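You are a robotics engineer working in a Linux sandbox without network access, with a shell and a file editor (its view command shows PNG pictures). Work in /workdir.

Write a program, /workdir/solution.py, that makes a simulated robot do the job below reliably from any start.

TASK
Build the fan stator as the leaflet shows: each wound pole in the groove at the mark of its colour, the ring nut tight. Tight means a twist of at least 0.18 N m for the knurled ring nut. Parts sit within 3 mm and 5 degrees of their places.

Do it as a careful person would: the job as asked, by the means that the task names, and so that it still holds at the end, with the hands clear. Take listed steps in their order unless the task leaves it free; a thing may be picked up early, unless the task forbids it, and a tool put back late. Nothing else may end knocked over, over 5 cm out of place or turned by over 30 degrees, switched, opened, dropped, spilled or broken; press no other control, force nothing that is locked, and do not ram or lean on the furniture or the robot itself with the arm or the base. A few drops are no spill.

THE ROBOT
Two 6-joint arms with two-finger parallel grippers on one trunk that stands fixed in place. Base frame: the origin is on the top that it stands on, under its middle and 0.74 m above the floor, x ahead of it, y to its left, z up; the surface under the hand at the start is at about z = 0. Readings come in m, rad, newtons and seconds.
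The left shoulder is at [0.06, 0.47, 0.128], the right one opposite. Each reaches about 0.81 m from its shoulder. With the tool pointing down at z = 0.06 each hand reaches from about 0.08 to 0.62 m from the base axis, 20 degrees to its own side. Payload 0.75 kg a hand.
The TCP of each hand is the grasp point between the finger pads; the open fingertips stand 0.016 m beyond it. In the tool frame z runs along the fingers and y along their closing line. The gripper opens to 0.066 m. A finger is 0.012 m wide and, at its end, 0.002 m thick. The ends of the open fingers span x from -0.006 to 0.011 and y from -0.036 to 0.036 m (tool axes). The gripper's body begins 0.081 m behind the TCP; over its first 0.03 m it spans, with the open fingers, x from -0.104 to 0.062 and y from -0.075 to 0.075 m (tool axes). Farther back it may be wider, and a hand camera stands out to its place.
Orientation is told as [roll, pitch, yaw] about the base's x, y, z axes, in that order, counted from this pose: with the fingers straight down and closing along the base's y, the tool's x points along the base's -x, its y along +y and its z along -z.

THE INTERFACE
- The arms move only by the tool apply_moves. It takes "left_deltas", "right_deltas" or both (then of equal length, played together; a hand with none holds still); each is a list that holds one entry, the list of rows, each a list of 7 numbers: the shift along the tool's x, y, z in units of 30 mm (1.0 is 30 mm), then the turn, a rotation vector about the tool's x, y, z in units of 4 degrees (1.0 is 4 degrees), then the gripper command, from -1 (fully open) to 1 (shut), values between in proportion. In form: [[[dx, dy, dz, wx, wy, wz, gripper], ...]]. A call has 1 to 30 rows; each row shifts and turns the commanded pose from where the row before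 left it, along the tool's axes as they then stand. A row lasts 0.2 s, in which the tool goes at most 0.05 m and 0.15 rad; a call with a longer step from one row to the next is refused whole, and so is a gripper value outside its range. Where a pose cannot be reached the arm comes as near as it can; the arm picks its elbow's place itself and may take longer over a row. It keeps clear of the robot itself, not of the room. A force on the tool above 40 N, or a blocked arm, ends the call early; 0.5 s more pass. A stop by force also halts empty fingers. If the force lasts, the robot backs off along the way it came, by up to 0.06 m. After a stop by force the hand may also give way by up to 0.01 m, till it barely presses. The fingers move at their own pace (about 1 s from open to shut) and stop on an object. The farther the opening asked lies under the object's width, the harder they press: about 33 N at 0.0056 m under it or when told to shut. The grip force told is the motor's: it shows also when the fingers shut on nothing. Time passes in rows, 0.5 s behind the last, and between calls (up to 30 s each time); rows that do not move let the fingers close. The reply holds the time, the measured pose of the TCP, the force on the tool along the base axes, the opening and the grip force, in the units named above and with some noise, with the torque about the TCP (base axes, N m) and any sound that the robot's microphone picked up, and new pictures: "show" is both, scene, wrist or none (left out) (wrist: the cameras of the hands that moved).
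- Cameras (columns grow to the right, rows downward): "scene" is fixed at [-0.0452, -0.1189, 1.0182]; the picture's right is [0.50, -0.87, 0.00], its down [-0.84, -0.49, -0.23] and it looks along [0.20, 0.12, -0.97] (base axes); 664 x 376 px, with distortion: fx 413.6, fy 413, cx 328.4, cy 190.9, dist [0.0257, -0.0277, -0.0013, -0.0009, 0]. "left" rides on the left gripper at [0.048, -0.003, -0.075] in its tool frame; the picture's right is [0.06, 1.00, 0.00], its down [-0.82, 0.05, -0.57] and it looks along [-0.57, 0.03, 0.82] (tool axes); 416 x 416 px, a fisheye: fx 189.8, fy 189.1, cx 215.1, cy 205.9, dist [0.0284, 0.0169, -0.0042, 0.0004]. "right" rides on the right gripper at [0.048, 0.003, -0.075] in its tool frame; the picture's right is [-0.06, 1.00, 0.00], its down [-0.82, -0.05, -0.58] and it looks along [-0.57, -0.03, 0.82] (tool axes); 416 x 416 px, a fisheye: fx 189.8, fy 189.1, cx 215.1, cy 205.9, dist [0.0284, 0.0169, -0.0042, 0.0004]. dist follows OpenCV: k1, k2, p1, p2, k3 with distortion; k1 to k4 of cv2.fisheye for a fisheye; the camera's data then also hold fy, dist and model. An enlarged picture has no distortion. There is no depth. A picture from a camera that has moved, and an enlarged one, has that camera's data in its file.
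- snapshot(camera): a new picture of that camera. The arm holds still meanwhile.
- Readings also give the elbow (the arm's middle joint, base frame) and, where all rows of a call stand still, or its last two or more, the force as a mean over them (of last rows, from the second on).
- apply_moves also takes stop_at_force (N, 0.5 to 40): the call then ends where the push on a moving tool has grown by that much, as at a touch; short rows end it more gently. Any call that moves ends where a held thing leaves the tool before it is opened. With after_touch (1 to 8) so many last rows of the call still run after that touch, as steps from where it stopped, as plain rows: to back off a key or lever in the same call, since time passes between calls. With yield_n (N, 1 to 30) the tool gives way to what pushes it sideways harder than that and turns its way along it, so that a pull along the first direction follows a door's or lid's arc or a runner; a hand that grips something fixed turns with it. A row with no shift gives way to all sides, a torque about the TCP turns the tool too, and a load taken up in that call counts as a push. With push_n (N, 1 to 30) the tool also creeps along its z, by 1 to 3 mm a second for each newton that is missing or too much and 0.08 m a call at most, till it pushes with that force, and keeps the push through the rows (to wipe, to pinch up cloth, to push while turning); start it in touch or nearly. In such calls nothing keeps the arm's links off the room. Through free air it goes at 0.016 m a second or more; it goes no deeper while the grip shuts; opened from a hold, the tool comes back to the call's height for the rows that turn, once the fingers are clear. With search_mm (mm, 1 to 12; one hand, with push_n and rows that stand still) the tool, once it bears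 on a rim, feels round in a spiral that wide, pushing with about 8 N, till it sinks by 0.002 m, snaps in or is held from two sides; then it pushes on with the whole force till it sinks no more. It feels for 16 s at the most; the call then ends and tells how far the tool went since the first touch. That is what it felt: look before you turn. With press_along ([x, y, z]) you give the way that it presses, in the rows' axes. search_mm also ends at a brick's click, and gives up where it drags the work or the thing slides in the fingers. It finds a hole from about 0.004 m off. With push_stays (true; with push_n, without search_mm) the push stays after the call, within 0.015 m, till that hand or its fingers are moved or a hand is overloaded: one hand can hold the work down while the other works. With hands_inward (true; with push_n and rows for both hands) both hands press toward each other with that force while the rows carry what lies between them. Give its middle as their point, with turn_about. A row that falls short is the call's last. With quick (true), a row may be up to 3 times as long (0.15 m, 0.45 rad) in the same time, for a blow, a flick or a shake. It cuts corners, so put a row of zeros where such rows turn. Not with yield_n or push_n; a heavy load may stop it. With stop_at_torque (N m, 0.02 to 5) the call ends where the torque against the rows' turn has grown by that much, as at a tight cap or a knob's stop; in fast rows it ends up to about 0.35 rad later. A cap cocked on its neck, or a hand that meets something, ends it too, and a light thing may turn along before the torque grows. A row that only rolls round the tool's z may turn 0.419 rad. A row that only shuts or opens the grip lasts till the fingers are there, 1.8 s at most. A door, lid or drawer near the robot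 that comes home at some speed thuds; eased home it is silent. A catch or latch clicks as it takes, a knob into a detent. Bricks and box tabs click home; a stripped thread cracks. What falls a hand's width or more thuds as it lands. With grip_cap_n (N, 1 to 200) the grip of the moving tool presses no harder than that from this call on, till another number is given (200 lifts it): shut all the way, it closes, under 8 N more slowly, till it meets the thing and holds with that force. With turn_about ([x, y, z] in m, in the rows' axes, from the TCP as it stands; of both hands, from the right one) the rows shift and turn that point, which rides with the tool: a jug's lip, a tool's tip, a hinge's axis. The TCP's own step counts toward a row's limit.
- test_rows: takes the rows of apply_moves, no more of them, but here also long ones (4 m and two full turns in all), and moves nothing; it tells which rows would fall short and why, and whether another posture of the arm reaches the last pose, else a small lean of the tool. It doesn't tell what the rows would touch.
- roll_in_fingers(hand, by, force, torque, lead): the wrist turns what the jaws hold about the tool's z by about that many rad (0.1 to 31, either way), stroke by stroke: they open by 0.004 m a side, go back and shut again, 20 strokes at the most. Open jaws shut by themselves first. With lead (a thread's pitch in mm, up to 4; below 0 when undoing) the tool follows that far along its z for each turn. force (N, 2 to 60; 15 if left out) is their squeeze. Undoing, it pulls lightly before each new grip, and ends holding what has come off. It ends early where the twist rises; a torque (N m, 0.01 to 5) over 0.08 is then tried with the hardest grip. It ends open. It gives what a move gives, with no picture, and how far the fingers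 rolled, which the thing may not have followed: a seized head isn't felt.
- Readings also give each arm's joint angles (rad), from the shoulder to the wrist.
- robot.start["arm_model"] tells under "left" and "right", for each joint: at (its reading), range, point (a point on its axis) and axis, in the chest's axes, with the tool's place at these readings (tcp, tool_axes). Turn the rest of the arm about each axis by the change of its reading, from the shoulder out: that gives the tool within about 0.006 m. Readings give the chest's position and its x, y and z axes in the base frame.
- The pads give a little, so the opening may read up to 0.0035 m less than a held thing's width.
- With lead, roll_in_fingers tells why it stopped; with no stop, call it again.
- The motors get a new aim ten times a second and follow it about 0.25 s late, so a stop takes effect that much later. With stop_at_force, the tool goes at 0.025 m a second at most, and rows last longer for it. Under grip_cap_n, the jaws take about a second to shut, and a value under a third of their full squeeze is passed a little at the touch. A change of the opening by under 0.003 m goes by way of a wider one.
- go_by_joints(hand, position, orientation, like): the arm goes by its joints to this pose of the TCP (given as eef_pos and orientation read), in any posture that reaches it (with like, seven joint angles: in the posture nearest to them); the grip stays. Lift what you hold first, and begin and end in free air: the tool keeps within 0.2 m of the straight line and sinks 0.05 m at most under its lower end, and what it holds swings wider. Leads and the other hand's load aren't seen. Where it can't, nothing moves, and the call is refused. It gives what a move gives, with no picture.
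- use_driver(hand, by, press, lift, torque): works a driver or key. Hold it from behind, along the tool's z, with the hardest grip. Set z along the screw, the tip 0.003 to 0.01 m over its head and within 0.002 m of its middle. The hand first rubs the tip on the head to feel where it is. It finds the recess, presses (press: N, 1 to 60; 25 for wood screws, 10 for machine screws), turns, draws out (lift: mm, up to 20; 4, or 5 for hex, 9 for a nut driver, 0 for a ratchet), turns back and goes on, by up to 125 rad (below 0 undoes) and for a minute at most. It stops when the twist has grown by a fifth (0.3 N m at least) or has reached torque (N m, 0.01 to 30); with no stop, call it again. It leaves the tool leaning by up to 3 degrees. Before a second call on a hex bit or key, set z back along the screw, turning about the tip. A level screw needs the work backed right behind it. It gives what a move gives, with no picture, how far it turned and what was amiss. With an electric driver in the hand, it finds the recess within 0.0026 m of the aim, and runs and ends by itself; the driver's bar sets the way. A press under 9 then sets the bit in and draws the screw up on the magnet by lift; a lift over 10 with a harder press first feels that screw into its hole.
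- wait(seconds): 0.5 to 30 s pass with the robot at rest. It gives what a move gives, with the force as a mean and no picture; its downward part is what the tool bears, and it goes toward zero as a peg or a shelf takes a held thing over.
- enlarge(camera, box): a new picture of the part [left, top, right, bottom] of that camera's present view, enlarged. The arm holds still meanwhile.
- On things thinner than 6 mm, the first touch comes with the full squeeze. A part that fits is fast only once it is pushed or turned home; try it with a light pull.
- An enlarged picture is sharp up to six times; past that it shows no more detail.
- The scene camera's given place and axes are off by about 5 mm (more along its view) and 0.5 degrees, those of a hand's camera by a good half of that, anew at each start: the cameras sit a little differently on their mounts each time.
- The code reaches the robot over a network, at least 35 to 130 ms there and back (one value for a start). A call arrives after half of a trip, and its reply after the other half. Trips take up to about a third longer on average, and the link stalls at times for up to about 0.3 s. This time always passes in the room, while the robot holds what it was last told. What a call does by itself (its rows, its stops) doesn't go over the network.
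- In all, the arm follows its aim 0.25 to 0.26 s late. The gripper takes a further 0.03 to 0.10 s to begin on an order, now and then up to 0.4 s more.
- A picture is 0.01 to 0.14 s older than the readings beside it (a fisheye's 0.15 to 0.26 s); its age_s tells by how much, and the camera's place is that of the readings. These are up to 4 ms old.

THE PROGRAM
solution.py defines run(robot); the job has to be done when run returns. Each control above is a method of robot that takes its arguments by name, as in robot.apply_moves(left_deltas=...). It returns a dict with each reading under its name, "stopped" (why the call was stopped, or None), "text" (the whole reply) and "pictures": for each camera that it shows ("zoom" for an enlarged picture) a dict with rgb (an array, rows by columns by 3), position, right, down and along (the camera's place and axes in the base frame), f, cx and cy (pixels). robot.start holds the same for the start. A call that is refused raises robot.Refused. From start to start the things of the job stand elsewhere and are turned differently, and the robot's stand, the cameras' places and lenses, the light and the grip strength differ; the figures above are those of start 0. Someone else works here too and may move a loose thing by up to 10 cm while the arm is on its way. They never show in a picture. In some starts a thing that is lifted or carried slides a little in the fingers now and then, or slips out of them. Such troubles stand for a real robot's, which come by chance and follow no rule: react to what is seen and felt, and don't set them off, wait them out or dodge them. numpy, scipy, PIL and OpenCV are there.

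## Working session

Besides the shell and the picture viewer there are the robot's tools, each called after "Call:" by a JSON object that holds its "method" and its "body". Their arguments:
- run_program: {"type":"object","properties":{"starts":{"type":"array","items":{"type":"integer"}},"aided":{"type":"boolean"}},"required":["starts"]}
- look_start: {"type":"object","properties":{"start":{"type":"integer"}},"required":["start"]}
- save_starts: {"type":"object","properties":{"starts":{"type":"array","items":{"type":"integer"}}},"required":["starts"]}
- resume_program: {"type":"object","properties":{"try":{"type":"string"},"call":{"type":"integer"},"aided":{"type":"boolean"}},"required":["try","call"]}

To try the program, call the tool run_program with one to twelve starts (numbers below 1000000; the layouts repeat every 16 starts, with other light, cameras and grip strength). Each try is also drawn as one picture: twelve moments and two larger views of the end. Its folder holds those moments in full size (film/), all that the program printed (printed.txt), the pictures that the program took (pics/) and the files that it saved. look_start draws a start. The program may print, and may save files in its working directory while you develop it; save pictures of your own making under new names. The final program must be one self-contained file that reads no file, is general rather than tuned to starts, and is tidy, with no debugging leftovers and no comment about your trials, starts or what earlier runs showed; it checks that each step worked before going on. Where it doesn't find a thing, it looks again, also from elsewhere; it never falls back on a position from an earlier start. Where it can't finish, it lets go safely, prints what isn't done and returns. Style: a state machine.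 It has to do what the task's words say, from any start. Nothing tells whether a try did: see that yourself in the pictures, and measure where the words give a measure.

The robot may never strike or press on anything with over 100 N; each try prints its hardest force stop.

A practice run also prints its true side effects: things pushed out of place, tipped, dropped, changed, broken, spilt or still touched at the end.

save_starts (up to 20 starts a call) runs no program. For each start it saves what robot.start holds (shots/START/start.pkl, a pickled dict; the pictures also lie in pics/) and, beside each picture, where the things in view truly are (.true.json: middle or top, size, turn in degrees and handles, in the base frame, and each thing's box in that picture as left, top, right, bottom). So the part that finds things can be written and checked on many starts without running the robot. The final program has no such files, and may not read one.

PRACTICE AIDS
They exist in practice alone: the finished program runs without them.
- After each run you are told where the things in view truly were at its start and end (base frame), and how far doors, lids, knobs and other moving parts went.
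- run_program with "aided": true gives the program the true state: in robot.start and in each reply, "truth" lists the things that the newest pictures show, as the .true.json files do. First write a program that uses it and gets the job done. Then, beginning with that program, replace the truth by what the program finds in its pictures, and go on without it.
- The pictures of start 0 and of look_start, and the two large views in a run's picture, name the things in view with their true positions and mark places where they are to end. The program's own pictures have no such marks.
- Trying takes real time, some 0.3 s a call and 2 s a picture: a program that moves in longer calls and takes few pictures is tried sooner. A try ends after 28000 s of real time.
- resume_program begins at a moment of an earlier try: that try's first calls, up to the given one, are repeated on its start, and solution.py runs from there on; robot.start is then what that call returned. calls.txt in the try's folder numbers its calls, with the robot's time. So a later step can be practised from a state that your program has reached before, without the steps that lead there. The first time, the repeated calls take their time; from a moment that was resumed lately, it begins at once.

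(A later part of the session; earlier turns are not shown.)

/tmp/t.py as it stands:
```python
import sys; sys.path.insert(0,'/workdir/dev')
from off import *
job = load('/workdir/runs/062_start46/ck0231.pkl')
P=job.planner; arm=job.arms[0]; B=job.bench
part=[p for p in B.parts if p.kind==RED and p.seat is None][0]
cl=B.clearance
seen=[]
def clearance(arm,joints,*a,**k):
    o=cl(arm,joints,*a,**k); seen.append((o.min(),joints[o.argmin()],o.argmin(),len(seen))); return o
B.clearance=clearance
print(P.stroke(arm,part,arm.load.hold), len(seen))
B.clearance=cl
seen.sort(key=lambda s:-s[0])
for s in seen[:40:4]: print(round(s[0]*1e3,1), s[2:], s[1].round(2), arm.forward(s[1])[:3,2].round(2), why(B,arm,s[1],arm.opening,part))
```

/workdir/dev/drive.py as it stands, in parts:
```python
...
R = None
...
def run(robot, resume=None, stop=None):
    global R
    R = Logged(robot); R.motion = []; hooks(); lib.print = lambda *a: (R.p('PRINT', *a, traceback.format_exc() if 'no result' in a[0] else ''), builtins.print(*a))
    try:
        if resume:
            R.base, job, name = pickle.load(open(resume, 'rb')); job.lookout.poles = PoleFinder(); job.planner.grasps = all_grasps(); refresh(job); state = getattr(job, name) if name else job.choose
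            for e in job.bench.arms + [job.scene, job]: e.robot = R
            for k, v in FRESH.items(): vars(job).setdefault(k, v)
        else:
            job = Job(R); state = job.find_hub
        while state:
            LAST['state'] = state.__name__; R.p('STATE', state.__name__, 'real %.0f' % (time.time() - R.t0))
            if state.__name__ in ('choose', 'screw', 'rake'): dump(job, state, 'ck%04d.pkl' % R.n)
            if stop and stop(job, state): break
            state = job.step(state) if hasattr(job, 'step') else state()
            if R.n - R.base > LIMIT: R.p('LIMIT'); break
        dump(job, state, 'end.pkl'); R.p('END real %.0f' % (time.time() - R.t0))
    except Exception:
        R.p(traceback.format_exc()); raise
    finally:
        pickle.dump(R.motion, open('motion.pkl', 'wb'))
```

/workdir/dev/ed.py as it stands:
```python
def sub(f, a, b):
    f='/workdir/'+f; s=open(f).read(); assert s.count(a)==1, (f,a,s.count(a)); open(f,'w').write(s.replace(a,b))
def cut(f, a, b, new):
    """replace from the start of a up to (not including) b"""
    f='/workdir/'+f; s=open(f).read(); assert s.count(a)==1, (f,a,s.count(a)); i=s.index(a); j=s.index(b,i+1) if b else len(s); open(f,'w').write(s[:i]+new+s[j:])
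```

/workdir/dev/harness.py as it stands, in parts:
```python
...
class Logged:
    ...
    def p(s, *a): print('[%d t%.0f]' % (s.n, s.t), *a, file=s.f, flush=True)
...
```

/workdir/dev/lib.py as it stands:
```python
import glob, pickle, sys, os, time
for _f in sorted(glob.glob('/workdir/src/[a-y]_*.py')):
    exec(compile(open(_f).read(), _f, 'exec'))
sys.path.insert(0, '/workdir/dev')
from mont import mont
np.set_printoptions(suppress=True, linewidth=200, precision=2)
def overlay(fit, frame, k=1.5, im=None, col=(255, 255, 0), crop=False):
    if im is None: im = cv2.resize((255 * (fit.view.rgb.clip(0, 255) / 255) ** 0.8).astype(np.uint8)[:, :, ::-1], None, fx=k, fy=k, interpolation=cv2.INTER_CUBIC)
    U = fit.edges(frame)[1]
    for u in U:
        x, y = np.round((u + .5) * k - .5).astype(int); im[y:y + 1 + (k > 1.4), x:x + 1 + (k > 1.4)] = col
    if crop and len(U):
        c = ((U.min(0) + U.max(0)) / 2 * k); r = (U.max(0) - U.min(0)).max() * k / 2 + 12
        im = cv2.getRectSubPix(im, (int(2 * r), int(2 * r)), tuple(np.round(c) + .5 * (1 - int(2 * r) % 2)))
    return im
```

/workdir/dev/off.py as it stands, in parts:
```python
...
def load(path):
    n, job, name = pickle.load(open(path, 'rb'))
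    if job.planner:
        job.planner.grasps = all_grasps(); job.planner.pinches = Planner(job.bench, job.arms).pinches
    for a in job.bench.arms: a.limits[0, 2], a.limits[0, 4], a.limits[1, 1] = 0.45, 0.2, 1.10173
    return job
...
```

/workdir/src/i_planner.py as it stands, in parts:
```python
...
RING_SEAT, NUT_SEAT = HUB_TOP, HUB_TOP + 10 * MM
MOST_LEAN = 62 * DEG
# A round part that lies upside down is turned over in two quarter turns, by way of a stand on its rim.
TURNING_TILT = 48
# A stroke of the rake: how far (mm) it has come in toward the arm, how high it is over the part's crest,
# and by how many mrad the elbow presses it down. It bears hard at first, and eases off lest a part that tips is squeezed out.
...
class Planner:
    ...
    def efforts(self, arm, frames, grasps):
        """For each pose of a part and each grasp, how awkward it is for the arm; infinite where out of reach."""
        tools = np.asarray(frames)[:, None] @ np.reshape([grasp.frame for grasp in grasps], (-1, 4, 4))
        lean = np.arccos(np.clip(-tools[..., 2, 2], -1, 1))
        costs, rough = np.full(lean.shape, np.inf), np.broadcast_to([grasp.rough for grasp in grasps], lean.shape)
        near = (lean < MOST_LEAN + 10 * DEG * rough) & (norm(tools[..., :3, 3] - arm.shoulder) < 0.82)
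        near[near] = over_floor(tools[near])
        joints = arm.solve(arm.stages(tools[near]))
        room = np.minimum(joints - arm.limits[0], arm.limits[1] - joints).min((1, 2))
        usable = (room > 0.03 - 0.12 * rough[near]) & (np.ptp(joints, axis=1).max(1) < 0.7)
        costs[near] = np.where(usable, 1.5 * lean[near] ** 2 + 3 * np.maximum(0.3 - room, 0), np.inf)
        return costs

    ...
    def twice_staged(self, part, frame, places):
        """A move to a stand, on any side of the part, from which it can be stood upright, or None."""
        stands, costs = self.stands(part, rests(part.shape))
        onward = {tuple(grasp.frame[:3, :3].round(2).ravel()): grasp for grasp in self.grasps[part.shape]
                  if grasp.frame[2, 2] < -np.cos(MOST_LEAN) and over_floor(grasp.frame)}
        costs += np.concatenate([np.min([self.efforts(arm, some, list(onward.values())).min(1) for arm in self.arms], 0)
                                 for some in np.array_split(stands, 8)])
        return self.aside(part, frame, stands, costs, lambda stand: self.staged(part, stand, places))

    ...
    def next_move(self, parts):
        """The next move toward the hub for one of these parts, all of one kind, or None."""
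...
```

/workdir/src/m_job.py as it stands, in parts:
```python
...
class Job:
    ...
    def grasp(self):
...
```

Call:
{"method": "run_program", "body": {"starts": [112,113,114,115,116,117,125,126,141,142,157,158], "aided": true}}

```text
start 112: the program ran to its end; ended at 1521 s after 732 calls; force stops 0; side effects: none; picture: runs/070_start112/film.png
truly, at the start (base frame, m): red wound pole middle [0.272, 0.266, 0.031], turned 179.0 degrees; yellow wound pole middle [0.098, 0.335, 0.012], turned 88.0 degrees; blue wound pole middle [0.146, -0.185, 0.031], turned -11.0 degrees; red wound pole middle [0.175, 0.122, 0.023], turned -91.0 degrees; yellow wound pole middle [0.228, -0.345, 0.023], turned -160.0 degrees; blue wound pole middle [0.27, 0.354, 0.031], turned 3.0 degrees; red wound pole middle [0.112, -0.08, 0.019], turned -129.0 degrees; yellow wound pole middle [0.283, 0.128, 0.015], turned 3.0 degrees; blue wound pole middle [0.22, 0.239, 0.031], turned 9.0 degrees; connection ring middle [0.282, -0.102, 0.013], turned -109.0 degrees; knurled ring nut middle [0.287, -0.289, 0.013], turned -158.0 degrees; stator leaflet middle [0.48, 0.044, 0.133], turned -88.0 degrees; stator hub stand middle [0.22, 0.04, 0.034], turned -90.0 degrees; ring board middle [0.232, -0.181, 0.004], turned -92.0 degrees; pole board middle [0.228, 0.264, 0.004], turned -87.0 degrees; grease tin middle [0.61, -0.46, 0.03], turned -78.0 degrees
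truly, at the end (base frame, m): red wound pole middle [0.181, 0.039, 0.041], turned -180.0 degrees; yellow wound pole middle [0.19, 0.014, 0.041], turned -140.0 degrees; blue wound pole middle [0.19, 0.065, 0.041], turned 139.0 degrees; red wound pole middle [0.24, 0.074, 0.041], turned 60.0 degrees; yellow wound pole middle [0.213, 0.079, 0.041], turned 100.0 degrees; blue wound pole middle [0.213, 0.0, 0.041], turned -100.0 degrees; red wound pole middle [0.239, 0.005, 0.041], turned -60.0 degrees; yellow wound pole middle [0.257, 0.025, 0.041], turned -21.0 degrees; blue wound pole middle [0.257, 0.052, 0.041], turned 20.0 degrees; connection ring middle [0.22, 0.039, 0.048], turned -79.0 degrees; knurled ring nut middle [0.22, 0.039, 0.059], turned 145.0 degrees; pole board middle [0.228, 0.264, 0.004], turned -87.0 degrees; flux tin middle [0.54, -0.54, 0.018], turned -78.0 degrees; grease tin middle [0.61, -0.46, 0.03], turned -78.0 degrees; ring board middle [0.232, -0.181, 0.004], turned -92.0 degrees; varnish tin middle [0.59, 0.57, 0.06], turned -78.0 degrees
The red pole has slipped out of the fingers.
The yellow pole has slipped out of the fingers.
The stator is built, and the ring nut is tight with 0.32 N m.

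start 113: the program ran to its end; ended at 1333 s after 715 calls; force stops 0; side effects: none; picture: runs/070_start113/film.png
truly, at the start (base frame, m): red wound pole middle [0.338, 0.292, 0.025], turned -178.0 degrees; yellow wound pole middle [0.186, 0.365, 0.031], turned -89.0 degrees; blue wound pole middle [0.091, -0.156, 0.023], turned 48.0 degrees; red wound pole middle [0.142, 0.129, 0.019], turned -19.0 degrees; yellow wound pole middle [0.164, -0.342, 0.023], turned 75.0 degrees; blue wound pole middle [0.361, 0.4, 0.023], turned 140.0 degrees; red wound pole middle [0.138, -0.043, 0.012], turned 15.0 degrees; yellow wound pole middle [0.316, 0.222, 0.031], turned 80.0 degrees; blue wound pole middle [0.222, 0.262, 0.031], turned 109.0 degrees; connection ring middle [0.278, -0.14, 0.013], turned -7.0 degrees; knurled ring nut middle [0.276, -0.207, 0.015], turned -166.0 degrees; stator leaflet middle [0.474, 0.031, 0.133], turned -83.0 degrees; stator hub stand middle [0.22, 0.04, 0.034], turned -90.0 degrees; ring board middle [0.22, -0.175, 0.004], turned -90.0 degrees; pole board middle [0.233, 0.266, 0.004], turned -91.0 degrees
truly, at the end (base frame, m): red wound pole middle [0.24, 0.071, 0.041], turned 59.0 degrees; yellow wound pole middle [0.213, 0.075, 0.041], turned 99.0 degrees; blue wound pole middle [0.19, 0.063, 0.041], turned 138.0 degrees; red wound pole middle [0.181, 0.038, 0.041], turned 179.0 degrees; yellow wound pole middle [0.257, 0.022, 0.041], turned -21.0 degrees; blue wound pole middle [0.212, -0.002, 0.041], turned -101.0 degrees; red wound pole middle [0.24, 0.002, 0.041], turned -61.0 degrees; yellow wound pole middle [0.19, 0.012, 0.041], turned -141.0 degrees; blue wound pole middle [0.257, 0.05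, 0.041], turned 20.0 degrees; connection ring middle [0.219, 0.036, 0.048], turned -39.0 degrees; knurled ring nut middle [0.22, 0.037, 0.059], turned -66.0 degrees; pole board middle [0.233, 0.266, 0.004], turned -91.0 degrees; flux tin middle [0.54, -0.54, 0.018], turned -78.0 degrees; varnish tin middle [0.59, 0.57, 0.06], turned -78.0 degrees; grease tin middle [0.61, -0.46, 0.03], turned -78.0 degrees; ring board middle [0.22, -0.175, 0.004], turned -90.0 degrees
The stator is built, and the ring nut is tight with 0.29 N m.

start 114: the program ran to its end; ended at 1014 s after 594 calls; force stops 0; side effects: none; picture: runs/070_start114/film.png
truly, at the start (base frame, m): red wound pole middle [0.207, 0.312, 0.031], turned -87.0 degrees; yellow wound pole middle [0.032, 0.337, 0.023], turned 40.0 degrees; blue wound pole middle [0.123, -0.154, 0.023], turned 100.0 degrees; red wound pole middle [0.101, 0.198, 0.019], turned -116.0 degrees; yellow wound pole middle [0.172, -0.257, 0.031], turned 168.0 degrees; blue wound pole middle [0.308, 0.418, 0.023], turned 78.0 degrees; red wound pole middle [0.069, 0.103, 0.023], turned -116.0 degrees; yellow wound pole middle [0.248, 0.25, 0.031], turned -83.0 degrees; blue wound pole middle [0.1, 0.277, 0.023], turned -162.0 degrees; connection ring middle [0.259, -0.184, 0.013], turned -85.0 degrees; knurled ring nut middle [0.255, -0.254, 0.015], turned -100.0 degrees; stator leaflet middle [0.481, 0.055, 0.133], turned -86.0 degrees; stator hub stand middle [0.22, 0.04, 0.034], turned -90.0 degrees; flux tin middle [0.54, -0.54, 0.018], turned -78.0 degrees; pole board middle [0.22, 0.255, 0.004], turned -90.0 degrees; grease tin middle [0.61, -0.46, 0.03], turned -78.0 degrees
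truly, at the end (base frame, m): red wound pole middle [0.24, 0.004, 0.041], turned -60.0 degrees; yellow wound pole middle [0.214, 0.077, 0.041], turned 100.0 degrees; blue wound pole middle [0.19, 0.064, 0.041], turned 140.0 degrees; red wound pole middle [0.24, 0.072, 0.041], turned 60.0 degrees; yellow wound pole middle [0.257, 0.025, 0.041], turned -20.0 degrees; blue wound pole middle [0.258, 0.052, 0.041], turned 19.0 degrees; red wound pole middle [0.181, 0.038, 0.041], turned -179.0 degrees; yellow wound pole middle [0.189, 0.014, 0.041], turned -141.0 degrees; blue wound pole middle [0.213, -0.001, 0.041], turned -101.0 degrees; connection ring middle [0.22, 0.039, 0.048], turned 63.0 degrees; knurled ring nut middle [0.22, 0.038, 0.059], turned 107.0 degrees; pole board middle [0.22, 0.255, 0.004], turned -90.0 degrees; flux tin middle [0.54, -0.54, 0.018], turned -78.0 degrees; ring board middle [0.226, -0.2, 0.004], turned -100.0 degrees; varnish tin middle [0.59, 0.57, 0.06], turned -78.0 degrees; grease tin middle [0.61, -0.46, 0.03], turned -78.0 degrees
The stator is built, and the ring nut is tight with 0.25 N m.

start 115: the program ran to its end; ended at 892 s after 569 calls; force stops 0; side effects: none; picture: runs/070_start115/film.png
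truly, at the start (base frame, m): red wound pole middle [0.286, 0.217, 0.031], turned 76.0 degrees; yellow wound pole middle [0.157, 0.277, 0.012], turned -74.0 degrees; blue wound pole middle [0.058, -0.14, 0.023], turned -64.0 degrees; red wound pole middle [0.135, 0.093, 0.023], turned 158.0 degrees; yellow wound pole middle [0.037, -0.315, 0.023], turned 52.0 degrees; blue wound pole middle [0.274, 0.32, 0.031], turned 131.0 degrees; red wound pole middle [0.233, -0.216, 0.031], turned -118.0 degrees; yellow wound pole middle [0.3, 0.124, 0.031], turned 45.0 degrees; blue wound pole middle [0.146, 0.173, 0.023], turned -58.0 degrees; connection ring middle [0.32, -0.223, 0.013], turned 140.0 degrees; knurled ring nut middle [0.208, -0.393, 0.007], turned -149.0 degrees; ring board middle [0.27, -0.225, 0.004], turned -90.0 degrees; varnish tin middle [0.64, 0.52, 0.06], turned -78.0 degrees; pole board middle [0.281, 0.224, 0.004], turned -97.0 degrees; flux tin middle [0.59, -0.59, 0.018], turned -78.0 degrees
truly, at the end (base frame, m): red wound pole middle [0.23, -0.011, 0.041], turned -180.0 degrees; yellow wound pole middle [0.263, 0.028, 0.041], turned 100.0 degrees; blue wound pole middle [0.263, -0.05, 0.041], turned -100.0 degrees; red wound pole middle [0.289, 0.023, 0.041], turned 60.0 degrees; yellow wound pole middle [0.308, -0.025, 0.041], turned -19.0 degrees; blue wound pole middle [0.239, 0.015, 0.041], turned 140.0 degrees; red wound pole middle [0.289, -0.045, 0.041], turned -61.0 degrees; yellow wound pole middle [0.239, -0.036, 0.041], turned -140.0 degrees; blue wound pole middle [0.307, 0.002, 0.041], turned 19.0 degrees; connection ring middle [0.27, -0.011, 0.048], turned -132.0 degrees; knurled ring nut middle [0.27, -0.011, 0.059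], turned -17.0 degrees; ring board middle [0.27, -0.225, 0.004], turned -90.0 degrees; pole board middle [0.28, 0.224, 0.004], turned -97.0 degrees; varnish tin middle [0.64, 0.52, 0.06], turned -78.0 degrees; flux tin middle [0.59, -0.59, 0.018], turned -78.0 degrees; grease tin middle [0.66, -0.51, 0.03], turned -78.0 degrees
The stator is built, and the ring nut is tight with 0.30 N m.

start 116: the program ran to its end; ended at 1006 s after 603 calls; force stops 0; side effects: none; picture: runs/070_start116/film.png
truly, at the start (base frame, m): red wound pole middle [0.326, 0.213, 0.031], turned 179.0 degrees; yellow wound pole middle [0.107, 0.282, 0.023], turned 120.0 degrees; blue wound pole middle [0.257, -0.236, 0.031], turned -64.0 degrees; red wound pole middle [0.272, 0.073, 0.018], turned 20.0 degrees; yellow wound pole middle [0.036, -0.177, 0.023], turned -98.0 degrees; blue wound pole middle [0.322, 0.279, 0.031], turned -175.0 degrees; red wound pole middle [0.171, -0.133, 0.012], turned -136.0 degrees; yellow wound pole middle [0.33, 0.148, 0.031], turned -174.0 degrees; blue wound pole middle [0.096, 0.065, 0.023], turned -71.0 degrees; connection ring middle [0.319, -0.165, 0.013], turned -123.0 degrees; knurled ring nut middle [0.299, -0.31, 0.015], turned -29.0 degrees; ring board middle [0.28, -0.235, 0.004], turned -95.0 degrees; varnish tin middle [0.64, 0.52, 0.06], turned -78.0 degrees; pole board middle [0.282, 0.211, 0.004], turned -87.0 degrees; stator hub stand middle [0.27, -0.01, 0.034], turned -90.0 degrees
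truly, at the end (base frame, m): red wound pole middle [0.29, 0.023, 0.041], turned 59.0 degrees; yellow wound pole middle [0.307, -0.024, 0.041], turned -20.0 degrees; blue wound pole middle [0.24, 0.015, 0.041], turned 140.0 degrees; red wound pole middle [0.23, -0.01, 0.041], turned 179.0 degrees; yellow wound pole middle [0.263, 0.029, 0.041], turned 100.0 degrees; blue wound pole middle [0.307, 0.003, 0.041], turned 19.0 degrees; red wound pole middle [0.29, -0.045, 0.041], turned -60.0 degrees; yellow wound pole middle [0.24, -0.036, 0.041], turned -140.0 degrees; blue wound pole middle [0.263, -0.05, 0.041], turned -100.0 degrees; connection ring middle [0.27, -0.011, 0.048], turned 56.0 degrees; knurled ring nut middle [0.27, -0.01, 0.059], turned -136.0 degrees; ring board middle [0.28, -0.235, 0.004], turned -95.0 degrees; pole board middle [0.282, 0.211, 0.004], turned -87.0 degrees; varnish tin middle [0.64, 0.52, 0.06], turned -78.0 degrees; flux tin middle [0.59, -0.59, 0.018], turned -78.0 degrees; grease tin middle [0.66, -0.51, 0.03], turned -78.0 degrees
The stator is built, and the ring nut is tight with 0.31 N m.

start 117: the program ran to its end; ended at 923 s after 545 calls; force stops 0; side effects: none; picture: runs/070_start117/film.png
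truly, at the start (base frame, m): red wound pole middle [0.296, 0.339, 0.031], turned -87.0 degrees; yellow wound pole middle [0.252, 0.42, 0.031], turned -170.0 degrees; blue wound pole middle [0.099, -0.153, 0.023], turned 31.0 degrees; red wound pole middle [0.123, 0.179, 0.023], turned -46.0 degrees; yellow wound pole middle [0.125, -0.265, 0.023], turned 151.0 degrees; blue wound pole middle [0.355, 0.451, 0.012], turned -174.0 degrees; red wound pole middle [0.151, -0.013, 0.023], turned 110.0 degrees; yellow wound pole middle [0.309, 0.248, 0.031], turned 173.0 degrees; blue wound pole middle [0.237, 0.327, 0.031], turned 171.0 degrees; connection ring middle [0.256, -0.029, 0.013], turned -75.0 degrees; knurled ring nut middle [0.287, -0.186, 0.015], turned -1.0 degrees; stator hub stand middle [0.27, 0.09, 0.034], turned -90.0 degrees; ring board middle [0.264, -0.128, 0.004], turned -86.0 degrees; pole board middle [0.276, 0.32, 0.004], turned -100.0 degrees; stator leaflet middle [0.53, 0.076, 0.133], turned -81.0 degrees
truly, at the end (base frame, m): red wound pole middle [0.29, 0.124, 0.041], turned 58.0 degrees; yellow wound pole middle [0.263, 0.13, 0.041], turned 100.0 degrees; blue wound pole middle [0.263, 0.051, 0.041], turned -100.0 degrees; red wound pole middle [0.231, 0.09, 0.041], turned -180.0 degrees; yellow wound pole middle [0.24, 0.064, 0.041], turned -140.0 degrees; blue wound pole middle [0.24, 0.115, 0.041], turned 140.0 degrees; red wound pole middle [0.29, 0.056, 0.041], turned -60.0 degrees; yellow wound pole middle [0.308, 0.076, 0.041], turned -20.0 degrees; blue wound pole middle [0.308, 0.104, 0.041], turned 20.0 degrees; connection ring middle [0.27, 0.09, 0.048], turned 15.0 degrees; knurled ring nut middle [0.27, 0.09, 0.059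], turned 64.0 degrees; pole board middle [0.276, 0.32, 0.004], turned -100.0 degrees; flux tin middle [0.59, -0.49, 0.018], turned -78.0 degrees; ring board middle [0.264, -0.128, 0.004], turned -86.0 degrees; grease tin middle [0.66, -0.41, 0.03], turned -78.0 degrees; stator hub stand middle [0.27, 0.09, 0.034], turned -90.0 degrees
The stator is built, and the ring nut is tight with 0.30 N m.

start 125: the program ran to its end; ended at 1695 s after 817 calls; force stops 0; side effects: none; picture: runs/070_start125/film.png
truly, at the start (base frame, m): red wound pole middle [0.345, 0.172, 0.031], turned -105.0 degrees; yellow wound pole middle [0.195, 0.26, 0.031], turned -30.0 degrees; blue wound pole middle [0.271, -0.336, 0.031], turned -6.0 degrees; red wound pole middle [0.176, 0.079, 0.012], turned -65.0 degrees; yellow wound pole middle [0.1, -0.325, 0.023], turned -131.0 degrees; blue wound pole middle [0.3, 0.315, 0.023], turned 124.0 degrees; red wound pole middle [0.201, -0.231, 0.031], turned 54.0 degrees; yellow wound pole middle [0.344, 0.102, 0.031], turned -84.0 degrees; blue wound pole middle [0.121, 0.141, 0.023], turned -129.0 degrees; connection ring middle [0.327, -0.243, 0.013], turned -19.0 degrees; knurled ring nut middle [0.355, -0.396, 0.012], turned 92.0 degrees; pole board middle [0.288, 0.179, 0.004], turned -83.0 degrees; ring board middle [0.28, -0.298, 0.004], turned -84.0 degrees; flux tin middle [0.59, -0.64, 0.018], turned -78.0 degrees; grease tin middle [0.66, -0.56, 0.03], turned -78.0 degrees; varnish tin middle [0.64, 0.47, 0.06], turned -78.0 degrees
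truly, at the end (base frame, m): red wound pole middle [0.289, -0.096, 0.041], turned -62.0 degrees; yellow wound pole middle [0.307, -0.075, 0.041], turned -22.0 degrees; blue wound pole middle [0.307, -0.047, 0.041], turned 20.0 degrees; red wound pole middle [0.29, -0.026, 0.041], turned 60.0 degrees; yellow wound pole middle [0.263, -0.022, 0.041], turned 99.0 degrees; blue wound pole middle [0.24, -0.035, 0.041], turned 139.0 degrees; red wound pole middle [0.231, -0.06, 0.041], turned 180.0 degrees; yellow wound pole middle [0.239, -0.086, 0.041], turned -141.0 degrees; blue wound pole middle [0.263, -0.1, 0.041], turned -100.0 degrees; connection ring middle [0.269, -0.061, 0.048], turned 104.0 degrees; knurled ring nut middle [0.27, -0.061, 0.059], turned 63.0 degrees; ring board middle [0.28, -0.298, 0.004], turned -84.0 degrees; pole board middle [0.288, 0.179, 0.004], turned -83.0 degrees; flux tin middle [0.59, -0.64, 0.018], turned -78.0 degrees; grease tin middle [0.66, -0.56, 0.03], turned -78.0 degrees; stator hub stand middle [0.27, -0.061, 0.034], turned -90.0 degrees
The left arm has no room to unfold and stays where it is.
The stator is built, and the ring nut is tight with 0.31 N m.

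start 126: the program ran to its end; ended at 2007 s after 896 calls; force stops 0; side effects: none; picture: runs/070_start126/film.png
truly, at the start (base frame, m): red wound pole middle [0.242, 0.151, 0.031], turned -75.0 degrees; yellow wound pole middle [0.081, 0.319, 0.023], turned -37.0 degrees; blue wound pole middle [0.086, -0.277, 0.019], turned 87.0 degrees; red wound pole middle [0.158, 0.107, 0.031], turned -140.0 degrees; yellow wound pole middle [0.196, -0.3, 0.031], turned 98.0 degrees; blue wound pole middle [0.373, 0.318, 0.023], turned -12.0 degrees; red wound pole middle [0.064, -0.167, 0.023], turned 31.0 degrees; yellow wound pole middle [0.262, 0.067, 0.031], turned 75.0 degrees; blue wound pole middle [0.03, 0.182, 0.023], turned -118.0 degrees; connection ring middle [0.245, -0.229, 0.013], turned -74.0 degrees; knurled ring nut middle [0.257, -0.303, 0.015], turned 82.0 degrees; varnish tin middle [0.59, 0.47, 0.06], turned -78.0 degrees; ring board middle [0.22, -0.275, 0.004], turned -90.0 degrees; pole board middle [0.239, 0.155, 0.004], turned -99.0 degrees
truly, at the end (base frame, m): red wound pole middle [0.239, -0.096, 0.041], turned -60.0 degrees; yellow wound pole middle [0.189, -0.087, 0.041], turned -141.0 degrees; blue wound pole middle [0.19, -0.035, 0.041], turned 138.0 degrees; red wound pole middle [0.181, -0.061, 0.041], turned 179.0 degrees; yellow wound pole middle [0.213, -0.022, 0.041], turned 99.0 degrees; blue wound pole middle [0.213, -0.101, 0.041], turned -100.0 degrees; red wound pole middle [0.24, -0.028, 0.041], turned 60.0 degrees; yellow wound pole middle [0.257, -0.076, 0.041], turned -21.0 degrees; blue wound pole middle [0.256, -0.048, 0.041], turned 20.0 degrees; connection ring middle [0.22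, -0.062, 0.048], turned 88.0 degrees; knurled ring nut middle [0.22, -0.062, 0.059], turned -179.0 degrees; ring board middle [0.22, -0.275, 0.004], turned -90.0 degrees; varnish tin middle [0.59, 0.47, 0.06], turned -78.0 degrees; grease tin middle [0.61, -0.56, 0.03], turned -78.0 degrees; flux tin middle [0.54, -0.64, 0.018], turned -78.0 degrees; pole board middle [0.239, 0.155, 0.004], turned -99.0 degrees
The left arm has no room to unfold and stays where it is.
An arm was held up: stopped in row 22 (right hand): the held thing left the tool; the commanded pose is now the measured one
The blue pole has slipped out of the fingers.
An arm was held up: stopped in row 6 (right hand): the held thing left the tool; the commanded pose is now the measured one
The blue pole has slipped out of the fingers.
The stator is built, and the ring nut is tight with 0.33 N m.

start 141: the program did not end by itself; ended at 917 s after 556 calls; force stops 0; side effects: none; picture: runs/070_start141/film.png
truly, at the start (base frame, m): red wound pole middle [0.345, 0.172, 0.031], turned -105.0 degrees; yellow wound pole middle [0.195, 0.26, 0.031], turned -30.0 degrees; blue wound pole middle [0.271, -0.336, 0.031], turned -6.0 degrees; red wound pole middle [0.176, 0.079, 0.012], turned -65.0 degrees; yellow wound pole middle [0.1, -0.325, 0.023], turned -131.0 degrees; blue wound pole middle [0.3, 0.315, 0.023], turned 124.0 degrees; red wound pole middle [0.201, -0.231, 0.031], turned 54.0 degrees; yellow wound pole middle [0.344, 0.102, 0.031], turned -84.0 degrees; blue wound pole middle [0.121, 0.141, 0.023], turned -129.0 degrees; connection ring middle [0.327, -0.243, 0.013], turned -19.0 degrees; knurled ring nut middle [0.355, -0.396, 0.012], turned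 92.0 degrees; ring board middle [0.28, -0.298, 0.004], turned -84.0 degrees; pole board middle [0.288, 0.179, 0.004], turned -83.0 degrees; stator hub stand middle [0.27, -0.06, 0.034], turned -90.0 degrees; stator leaflet middle [0.529, -0.047, 0.133], turned -92.0 degrees; varnish tin middle [0.64, 0.47, 0.06], turned -78.0 degrees
truly, at the end (base frame, m): red wound pole middle [0.29, -0.026, 0.041], turned 60.0 degrees; yellow wound pole middle [0.307, -0.073, 0.041], turned -20.0 degrees; blue wound pole middle [0.307, -0.046, 0.041], turned 21.0 degrees; red wound pole middle [0.231, -0.06, 0.041], turned 180.0 degrees; yellow wound pole middle [0.263, -0.021, 0.041], turned 100.0 degrees; blue wound pole middle [0.239, -0.034, 0.041], turned 140.0 degrees; red wound pole middle [0.29, -0.094, 0.041], turned -60.0 degrees; yellow wound pole middle [0.24, -0.085, 0.041], turned -140.0 degrees; blue wound pole middle [0.264, -0.099, 0.041], turned -100.0 degrees; connection ring middle [0.146, 0.015, 0.027], turned 120.0 degrees; knurled ring nut middle [0.355, -0.396, 0.012], turned 92.0 degrees; stator hub stand middle [0.27, -0.06, 0.034], turned -90.0 degrees; stator leaflet middle [0.529, -0.047, 0.133], turned -92.0 degrees; pole board middle [0.288, 0.179, 0.004], turned -83.0 degrees; ring board middle [0.28, -0.298, 0.004], turned -84.0 degrees; varnish tin middle [0.64, 0.47, 0.06], turned -78.0 degrees
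The left arm has no room to unfold and stays where it is.

start 142: the program ran to its end; ended at 1710 s after 813 calls; force stops 0; side effects: none; picture: runs/070_start142/film.png
truly, at the start (base frame, m): red wound pole middle [0.242, 0.151, 0.031], turned -75.0 degrees; yellow wound pole middle [0.081, 0.319, 0.023], turned -37.0 degrees; blue wound pole middle [0.086, -0.277, 0.019], turned 87.0 degrees; red wound pole middle [0.158, 0.107, 0.031], turned -140.0 degrees; yellow wound pole middle [0.196, -0.3, 0.031], turned 98.0 degrees; blue wound pole middle [0.373, 0.318, 0.023], turned -12.0 degrees; red wound pole middle [0.064, -0.167, 0.023], turned 31.0 degrees; yellow wound pole middle [0.262, 0.067, 0.031], turned 75.0 degrees; blue wound pole middle [0.03, 0.182, 0.023], turned -118.0 degrees; connection ring middle [0.245, -0.229, 0.013], turned -74.0 degrees; knurled ring nut middle [0.257, -0.303, 0.015], turned 82.0 degrees; ring board middle [0.22, -0.275, 0.004], turned -90.0 degrees; varnish tin middle [0.59, 0.47, 0.06], turned -78.0 degrees; pole board middle [0.239, 0.155, 0.004], turned -99.0 degrees; stator hub stand middle [0.22, -0.06, 0.034], turned -90.0 degrees; stator leaflet middle [0.485, -0.041, 0.133], turned -87.0 degrees
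truly, at the end (base frame, m): red wound pole middle [0.24, -0.094, 0.041], turned -59.0 degrees; yellow wound pole middle [0.19, -0.085, 0.041], turned -140.0 degrees; blue wound pole middle [0.258, -0.046, 0.041], turned 21.0 degrees; red wound pole middle [0.181, -0.06, 0.041], turned 179.0 degrees; yellow wound pole middle [0.213, -0.02, 0.041], turned 100.0 degrees; blue wound pole middle [0.189, -0.035, 0.041], turned 142.0 degrees; red wound pole middle [0.24, -0.025, 0.041], turned 60.0 degrees; yellow wound pole middle [0.257, -0.073, 0.041], turned -19.0 degrees; blue wound pole middle [0.213, -0.099, 0.041], turned -100.0 degrees; connection ring middle [0.219, -0.06, 0.048], turned -62.0 degrees; knurled ring nut middle [0.22, -0.06, 0.059], turned -26.0 degrees; ring board middle [0.22, -0.275, 0.004], turned -90.0 degrees; grease tin middle [0.61, -0.56, 0.03], turned -78.0 degrees; flux tin middle [0.54, -0.64, 0.018], turned -78.0 degrees; varnish tin middle [0.59, 0.47, 0.06], turned -78.0 degrees; stator leaflet middle [0.485, -0.041, 0.133], turned -87.0 degrees
The left arm has no room to unfold and stays where it is.
The stator is built, and the ring nut is tight with 0.28 N m.

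start 157: the program ran to its end; ended at 1905 s after 896 calls; force stops 0; side effects: none; picture: runs/070_start157/film.png
truly, at the start (base frame, m): red wound pole middle [0.345, 0.172, 0.031], turned -105.0 degrees; yellow wound pole middle [0.194, 0.26, 0.031], turned -30.0 degrees; blue wound pole middle [0.271, -0.336, 0.031], turned -6.0 degrees; red wound pole middle [0.176, 0.079, 0.012], turned -65.0 degrees; yellow wound pole middle [0.1, -0.325, 0.023], turned -131.0 degrees; blue wound pole middle [0.3, 0.315, 0.023], turned 124.0 degrees; red wound pole middle [0.201, -0.231, 0.031], turned 54.0 degrees; yellow wound pole middle [0.344, 0.102, 0.031], turned -84.0 degrees; blue wound pole middle [0.121, 0.141, 0.023], turned -129.0 degrees; connection ring middle [0.327, -0.243, 0.013], turned -19.0 degrees; knurled ring nut middle [0.355, -0.396, 0.012], turned 92.0 degrees; ring board middle [0.28, -0.298, 0.004], turned -84.0 degrees; pole board middle [0.288, 0.179, 0.004], turned -83.0 degrees; varnish tin middle [0.64, 0.47, 0.06], turned -78.0 degrees; stator hub stand middle [0.27, -0.06, 0.034], turned -90.0 degrees; stator leaflet middle [0.529, -0.047, 0.133], turned -92.0 degrees
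truly, at the end (base frame, m): red wound pole middle [0.29, -0.094, 0.041], turned -60.0 degrees; yellow wound pole middle [0.307, -0.074, 0.041], turned -20.0 degrees; blue wound pole middle [0.307, -0.047, 0.041], turned 19.0 degrees; red wound pole middle [0.29, -0.026, 0.041], turned 61.0 degrees; yellow wound pole middle [0.263, -0.022, 0.041], turned 100.0 degrees; blue wound pole middle [0.239, -0.034, 0.041], turned 140.0 degrees; red wound pole middle [0.23, -0.06, 0.041], turned 179.0 degrees; yellow wound pole middle [0.24, -0.085, 0.041], turned -140.0 degrees; blue wound pole middle [0.263, -0.099, 0.041], turned -100.0 degrees; connection ring middle [0.269, -0.061, 0.048], turned 4.0 degrees; knurled ring nut middle [0.27, -0.06, 0.059], turned 39.0 degrees; ring board middle [0.28, -0.298, 0.004], turned -84.0 degrees; pole board middle [0.288, 0.179, 0.004], turned -83.0 degrees; varnish tin middle [0.64, 0.47, 0.06], turned -78.0 degrees; grease tin middle [0.66, -0.56, 0.03], turned -78.0 degrees; stator hub stand middle [0.27, -0.06, 0.034], turned -90.0 degrees
The left arm has no room to unfold and stays where it is.
The stator is built, and the ring nut is tight with 0.31 N m.

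start 158: the program ran to its end; ended at 1678 s after 762 calls; force stops 0; side effects: none; picture: runs/070_start158/film.png
truly, at the start (base frame, m): red wound pole middle [0.242, 0.151, 0.031], turned -75.0 degrees; yellow wound pole middle [0.081, 0.319, 0.023], turned -37.0 degrees; blue wound pole middle [0.086, -0.277, 0.019], turned 87.0 degrees; red wound pole middle [0.158, 0.107, 0.031], turned -140.0 degrees; yellow wound pole middle [0.196, -0.3, 0.031], turned 98.0 degrees; blue wound pole middle [0.373, 0.318, 0.023], turned -12.0 degrees; red wound pole middle [0.064, -0.167, 0.023], turned 31.0 degrees; yellow wound pole middle [0.262, 0.067, 0.031], turned 75.0 degrees; blue wound pole middle [0.03, 0.182, 0.023], turned -118.0 degrees; connection ring middle [0.245, -0.229, 0.013], turned -74.0 degrees; knurled ring nut middle [0.257, -0.303, 0.015], turned 82.0 degrees; ring board middle [0.22, -0.275, 0.004], turned -90.0 degrees; varnish tin middle [0.59, 0.47, 0.06], turned -78.0 degrees; stator hub stand middle [0.22, -0.06, 0.034], turned -90.0 degrees; pole board middle [0.239, 0.155, 0.004], turned -99.0 degrees
truly, at the end (base frame, m): red wound pole middle [0.24, -0.095, 0.041], turned -60.0 degrees; yellow wound pole middle [0.189, -0.086, 0.041], turned -140.0 degrees; blue wound pole middle [0.258, -0.047, 0.041], turned 20.0 degrees; red wound pole middle [0.181, -0.06, 0.041], turned 179.0 degrees; yellow wound pole middle [0.257, -0.074, 0.041], turned -20.0 degrees; blue wound pole middle [0.213, -0.1, 0.041], turned -100.0 degrees; red wound pole middle [0.24, -0.027, 0.041], turned 60.0 degrees; yellow wound pole middle [0.214, -0.022, 0.041], turned 99.0 degrees; blue wound pole middle [0.19, -0.035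, 0.041], turned 140.0 degrees; connection ring middle [0.22, -0.061, 0.048], turned 66.0 degrees; knurled ring nut middle [0.22, -0.061, 0.059], turned -68.0 degrees; ring board middle [0.22, -0.275, 0.004], turned -90.0 degrees; grease tin middle [0.61, -0.56, 0.03], turned -78.0 degrees; flux tin middle [0.54, -0.64, 0.018], turned -78.0 degrees; varnish tin middle [0.59, 0.47, 0.06], turned -78.0 degrees; stator leaflet middle [0.485, -0.041, 0.133], turned -87.0 degrees
The left arm has no room to unfold and stays where it is.
An arm was held up: out of reach
The stator is built, and the ring nut is tight with 0.30 N m.
```

```bash
cd /workdir; ls -la runs/070_start141 | grep -v "z[0-9]\|ck0" ; cat runs/070_start141/printed.txt; tail -25 runs/070_start141/log.txt | cut -c1-260; tail -3 runs/070_start141/calls.txt; dmesg 2>/dev/null | tail -5; free -m; df -h /workdir | tail -1
```

```text
total 749240
drwxr-xr-x   4 agent agent    12288 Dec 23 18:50 .
drwxr-xr-x 174 agent agent     4096 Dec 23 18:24 ..
-rw-r--r--   1 agent agent    12228 Jan  1  1970 calls.txt
drwxr-xr-x   2 agent agent     4096 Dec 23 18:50 film
-rw-r--r--   1 agent agent  1352231 Jan  1  1970 film.png
-rw-r--r--   1 agent agent    43024 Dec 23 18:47 log.txt
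drwxr-xr-x   2 agent agent    20480 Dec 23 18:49 pics
-rw-r--r--   1 agent agent       58 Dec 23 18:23 printed.txt
-rw-r--r--   1 agent agent      112 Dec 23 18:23 solution.py
The left arm has no room to unfold and stays where it is.
[535 t893]   MISFIT 0.4 38.7 0.2 [0.2 -0.3] [-0.1 0.0 0.2]
[535 t893] STATE lower real 1374
[537 t900]   play right {'push_n': 3.5} [] tool [232.8 -28.2 52.1] op 0.0111 T -0.05 G 32.9
[539 t900]   track hub True 0.51 [268.3 -58.1 0.8]
[539 t900]   MISFIT 0.1 1.2 0.3 [0.4 0.1] [-0.2 -0.0 0.2]
[540 t900]   load blue pole True [0.54 0.52 0.54 0.57] [237.7 -32.4 43.1] up [0.00 0.00 1.00] true-err [-1 2 0] tilt 0 hold [46.2 -0.0 32.4] [-0.27 -0.00 -0.96] 
[540 t900]   MISFIT 0.3 1.4 0.1 [0.6 0.2] [-0.1 -0.0 0.1]
[540 t900] STATE release real 1386
[543 t907] STATE check_seat real 1389
[544 t907]   track hub True 0.49 [267.7 -57.7 -0.1]
[545 t907]   height blue pole 0.2 0.55 true-err [-2 2 -0] tilt 0
[545 t907] STATE choose real 1397
[545 t907] STATE inspect real 1397
[547 t912]   track hub True 0.50 [268.1 -57.2 1.0]
[548 t912]   track red pole True 0.52 [287.8 -91.2 42.1] up [0.01 0.00 1.00] true-err [-2 3 1] tilt 0
[549 t912]   track blue pole True 0.47 [304.5 -43.5 42.8] up [0.01 -0.00 1.00] true-err [-3 3 2] tilt 0
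[550 t912]   track red pole True 0.45 [287.7 -23.3 41.5] up [0.01 -0.00 1.00] true-err [-2 3 0] tilt 0
[551 t912]   track red pole True 0.44 [228.6 -57.5 42.3] up [0.01 0.00 1.00] true-err [-2 2 1] tilt 0
[552 t912]   track yellow pole True 0.56 [304.5 -70.4 42.7] up [0.01 -0.00 1.00] true-err [-2 3 2] tilt 0
[553 t912]   track blue pole True 0.47 [236.8 -31.8 41.3] up [-0.00 0.00 1.00] true-err [-2 2 0] tilt 0
[554 t912]   track blue pole True 0.46 [261.2 -95.9 42.2] up [0.01 0.00 1.00] true-err [-3 3 1] tilt 0
[555 t912]   track yellow pole True 0.42 [260.9 -18.4 42.9] up [0.00 -0.01 1.00] true-err [-2 3 2] tilt 0
[556 t912]   track yellow pole True 0.47 [237.4 -82.4 42.7] up [0.01 0.01 1.00] true-err [-3 3 2] tilt 0
[556 t912]   SEATINGS [('red', [0.2], [-0.2]), ('blu', [1.1], [0.5]), ('red', [-0.1], [-0.5]), ('red', [0.7], [-0.3]), ('yel', [0.9], [-0.1]), ('blu', [-0.3], [-0.0]), ('blu', [0.4], [0.0]), ('yel', [1.4], [-0.4]), ('yel', [0.9], [-0.4])] true [60.0, -20.0, 21
[556 t912] STATE choose real 1421
554 916.0 s enlarge
555 916.4 s enlarge
556 916.8 s enlarge
               total        used        free      shared  buff/cache   available
Mem:            3984         434        2526          13        1313        3550
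Swap:              0           0           0
/dev/vda        252G   78G  3.4G  96% /
```

```bash
cd /workdir && du -sh runs | tail -1; du -s runs/* | sort -n | tail -3; for d in runs/0[0-5]*_start* runs/06[0-7]_start*; do rm -rf $d/pics; find $d -name 'z*.jpg' -delete; done 2>/dev/null; df -h /workdir | tail -1; cat dev/off.py; ls runs/070_start141/ck05*
```

```text
77G	runs
1371732	runs/068_start62
1455992	runs/070_start126
1508992	runs/067_start62
/dev/vda        252G   73G  8.9G  90% /
from lib import *
import lib
def load(path):
    n, job, name = pickle.load(open(path, 'rb'))
    if job.planner:
        job.planner.grasps = all_grasps(); job.planner.pinches = Planner(job.bench, job.arms).pinches
    for a in job.bench.arms: a.limits[0, 2], a.limits[0, 4], a.limits[1, 1] = 0.45, 0.2, 1.10173
    return job
def why(bench, arm, q, opening=WIDEST, but=None, floor=0.):
    upper, fore, tcp = arm.links(q); tool = tcp @ shift(arm.tips); local, room = hand_points(opening); hand = apply(tool, local)
    elbow = arm.shoulder + upper @ UPPER_ARM
    pts = np.vstack([hand, arm.shoulder + ELBOW_POINTS @ upper.T, elbow + np.linspace(0.06, 0.26, 5)[:, None] * fore[:, 2]]); room = np.r_[room, np.full(len(ELBOW_POINTS), 6 * MM), np.full(5, .022)]
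    names = {id(v): k for k, v in vars(lib).items() if isinstance(v, Shape)}
    out = [(names[id(s)], s.gap(apply(inverse(f), pts)) - room) for s, f in bench.obstacles(but)] + [('floor', bench.floor_gap(pts - floor * Z) - room)]
    out += [('ownfore', rod_gap(np.where((local[:,2:]>-.17),hand,9), elbow, elbow + .22 * fore[:, 2], .022)), ('ownupper', rod_gap(hand, arm.shoulder, elbow, .045))]
    out = sorted((round(g.min() * 1e3, 1), n, tuple((local[g.argmin()] * 1e3).round().astype(int).tolist()) if g.argmin() < len(local) else 'arm') for n, g in out)[:2]
    return round(bench.clearance(arm, q[None], opening, but, floor=floor)[0] * 1e3, 1), [(float(a), b, c) for a, b, c in out]
import json
def pictures(run):
    """call number -> picture dict"""
    d='/workdir/runs/%s/'%run
    calls=[int(l.split()[0]) for l in open(d+'calls.txt') if l.split()[-1] in('enlarge','snapshot')]
    files=sorted(glob.glob(d+'pics/*.png'),key=lambda f:int(os.path.basename(f).split('_')[0]))
    files=[f for f in files if not os.path.basename(f).startswith('000_')]
    assert len(files)==len(calls),(len(files),len(calls))
    return dict(zip(calls,files))
def view_of(job, eye, f, opening=None):
    p=json.load(open(f[:-4]+'.json')); p['rgb']=cv2.imread(f)[:,:,::-1]
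    if isinstance(eye,Arm):
        eye.reading=eye.solve_tcp(camera_frame(p)@inverse(eye.mount_given))
        if opening is not None: eye.opening=opening
    return View(p,eye.gains,eye.camera)
runs/070_start141/ck0514.pkl
runs/070_start141/ck0545.pkl
runs/070_start141/ck0556.pkl
```

```bash
cd /workdir && cat > /tmp/e.py <<'EOF'
import sys; sys.path.insert(0,'/workdir/dev')
from ed import *
sub('src/i_planner.py', """        tools = np.asarray(frames)[:, None] @ np.reshape([grasp.frame for grasp in grasps], (-1, 4, 4))
""", """        if len(frames) > 1 and len(frames) * len(grasps) > BATCH:
            return np.vstack([self.efforts(arm, half, grasps) for half in np.array_split(frames, 2)])
        tools = np.asarray(frames)[:, None] @ np.reshape([grasp.frame for grasp in grasps], (-1, 4, 4))
""")
sub('src/i_planner.py', """        costs += np.concatenate([np.min([self.efforts(arm, some, list(onward.values())).min(1) for arm in self.arms], 0)
                                 for some in np.array_split(stands, 8)])
""", """        costs += np.min([self.efforts(arm, stands, list(onward.values())).min(1) for arm in self.arms], 0)
""")
sub('src/i_planner.py', """MOST_LEAN = 62 * DEG
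""", """MOST_LEAN = 62 * DEG
# The number of grasps that are weighed at once, to spare memory.
BATCH = 20000
""")
sub('dev/drive.py', "'real %.0f' % (time.time() - R.t0))\n            if", "'real %.0f' % (time.time() - R.t0), 'MB %.0f' % (__import__('resource').getrusage(0).ru_maxrss / 1e3))\n            if")
EOF
python /tmp/e.py; python /tmp/t.py; cat > /tmp/t2.py <<'EOF'
import sys; sys.path.insert(0,'/workdir/dev')
from off import *
import cProfile, pstats
job = load('/workdir/runs/070_start141/ck0556.pkl')
ring=[p for p in job.bench.parts if p.kind==COPPER]
cProfile.run('job.planner.next_move(ring)','/tmp/p')
pstats.Stats('/tmp/p').sort_stats('cumtime').print_stats(18)
EOF
python /tmp/t2.py | tail -26 | cut -c1-150
```

```text
rss0 131.944
[[ 0.12 -0.49  0.86  0.14]
 [-0.21  0.84  0.5   0.01]
 [-0.97 -0.24 -0.01  0.03]
 [ 0.    0.    0.    1.  ]] dict_values([848, 720, 576])
(np.float64(2.1144730449660614), array([[-0.22,  0.6 ,  0.77,  0.11],
       [-0.26,  0.72, -0.64, -0.08],
       [-0.94, -0.34,  0.  ,  0.03],
       [ 0.  ,  0.  ,  0.  ,  1.  ]])) 35.279965207 peak MB 49.122139 187.884
         1594697 function calls (1594157 primitive calls) in 23.703 seconds

   Ordered by: cumulative time
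   List reduced from 207 to 18 due to restriction <18>

   ncalls  tottime  percall  cumtime  percall filename:lineno(function)
        1    0.000    0.000   23.703   23.703 {built-in method builtins.exec}
        1    0.000    0.000   23.703   23.703 <string>:1(<module>)
        1    0.000    0.000   23.703   23.703 /workdir/src/i_planner.py:258(next_move)
        1    0.000    0.000   23.691   23.691 {built-in method builtins.next}
        3    0.000    0.000   23.691    7.897 /workdir/src/i_planner.py:266(<genexpr>)
        1    0.003    0.003   21.746   21.746 /workdir/src/i_planner.py:226(twice_staged)
        9    0.008    0.001   21.605    2.401 /workdir/src/i_planner.py:217(staged)
     10/2    0.001    0.000   20.911   10.456 /workdir/src/i_planner.py:234(aside)
        8    0.000    0.000   19.660    2.457 /workdir/src/i_planner.py:232(<lambda>)
   575/43    1.696    0.003   18.261    0.425 /workdir/src/i_planner.py:146(efforts)
      901    0.886    0.001    9.317    0.010 /workdir/src/e_arm.py:67(solve)
      901    4.395    0.005    8.412    0.009 /workdir/src/e_arm.py:54(solve_tcp)
      592    0.019    0.000    5.160    0.009 /workdir/src/i_planner.py:161(crowding)
    49430    5.007    0.000    5.007    0.000 {method 'reduce' of 'numpy.ufunc' objects}
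      592    0.170    0.000    4.457    0.008 /workdir/src/g_bench.py:170(clearance)
     8906    3.456    0.000    4.244    0.000 /workdir/src/e_arm.py:15(spin)
       12    0.026    0.002    4.173    0.348 /workdir/src/i_planner.py:178(picks)
      901    1.685    0.002    3.195    0.004 /workdir/src/e_arm.py:73(stages)
```

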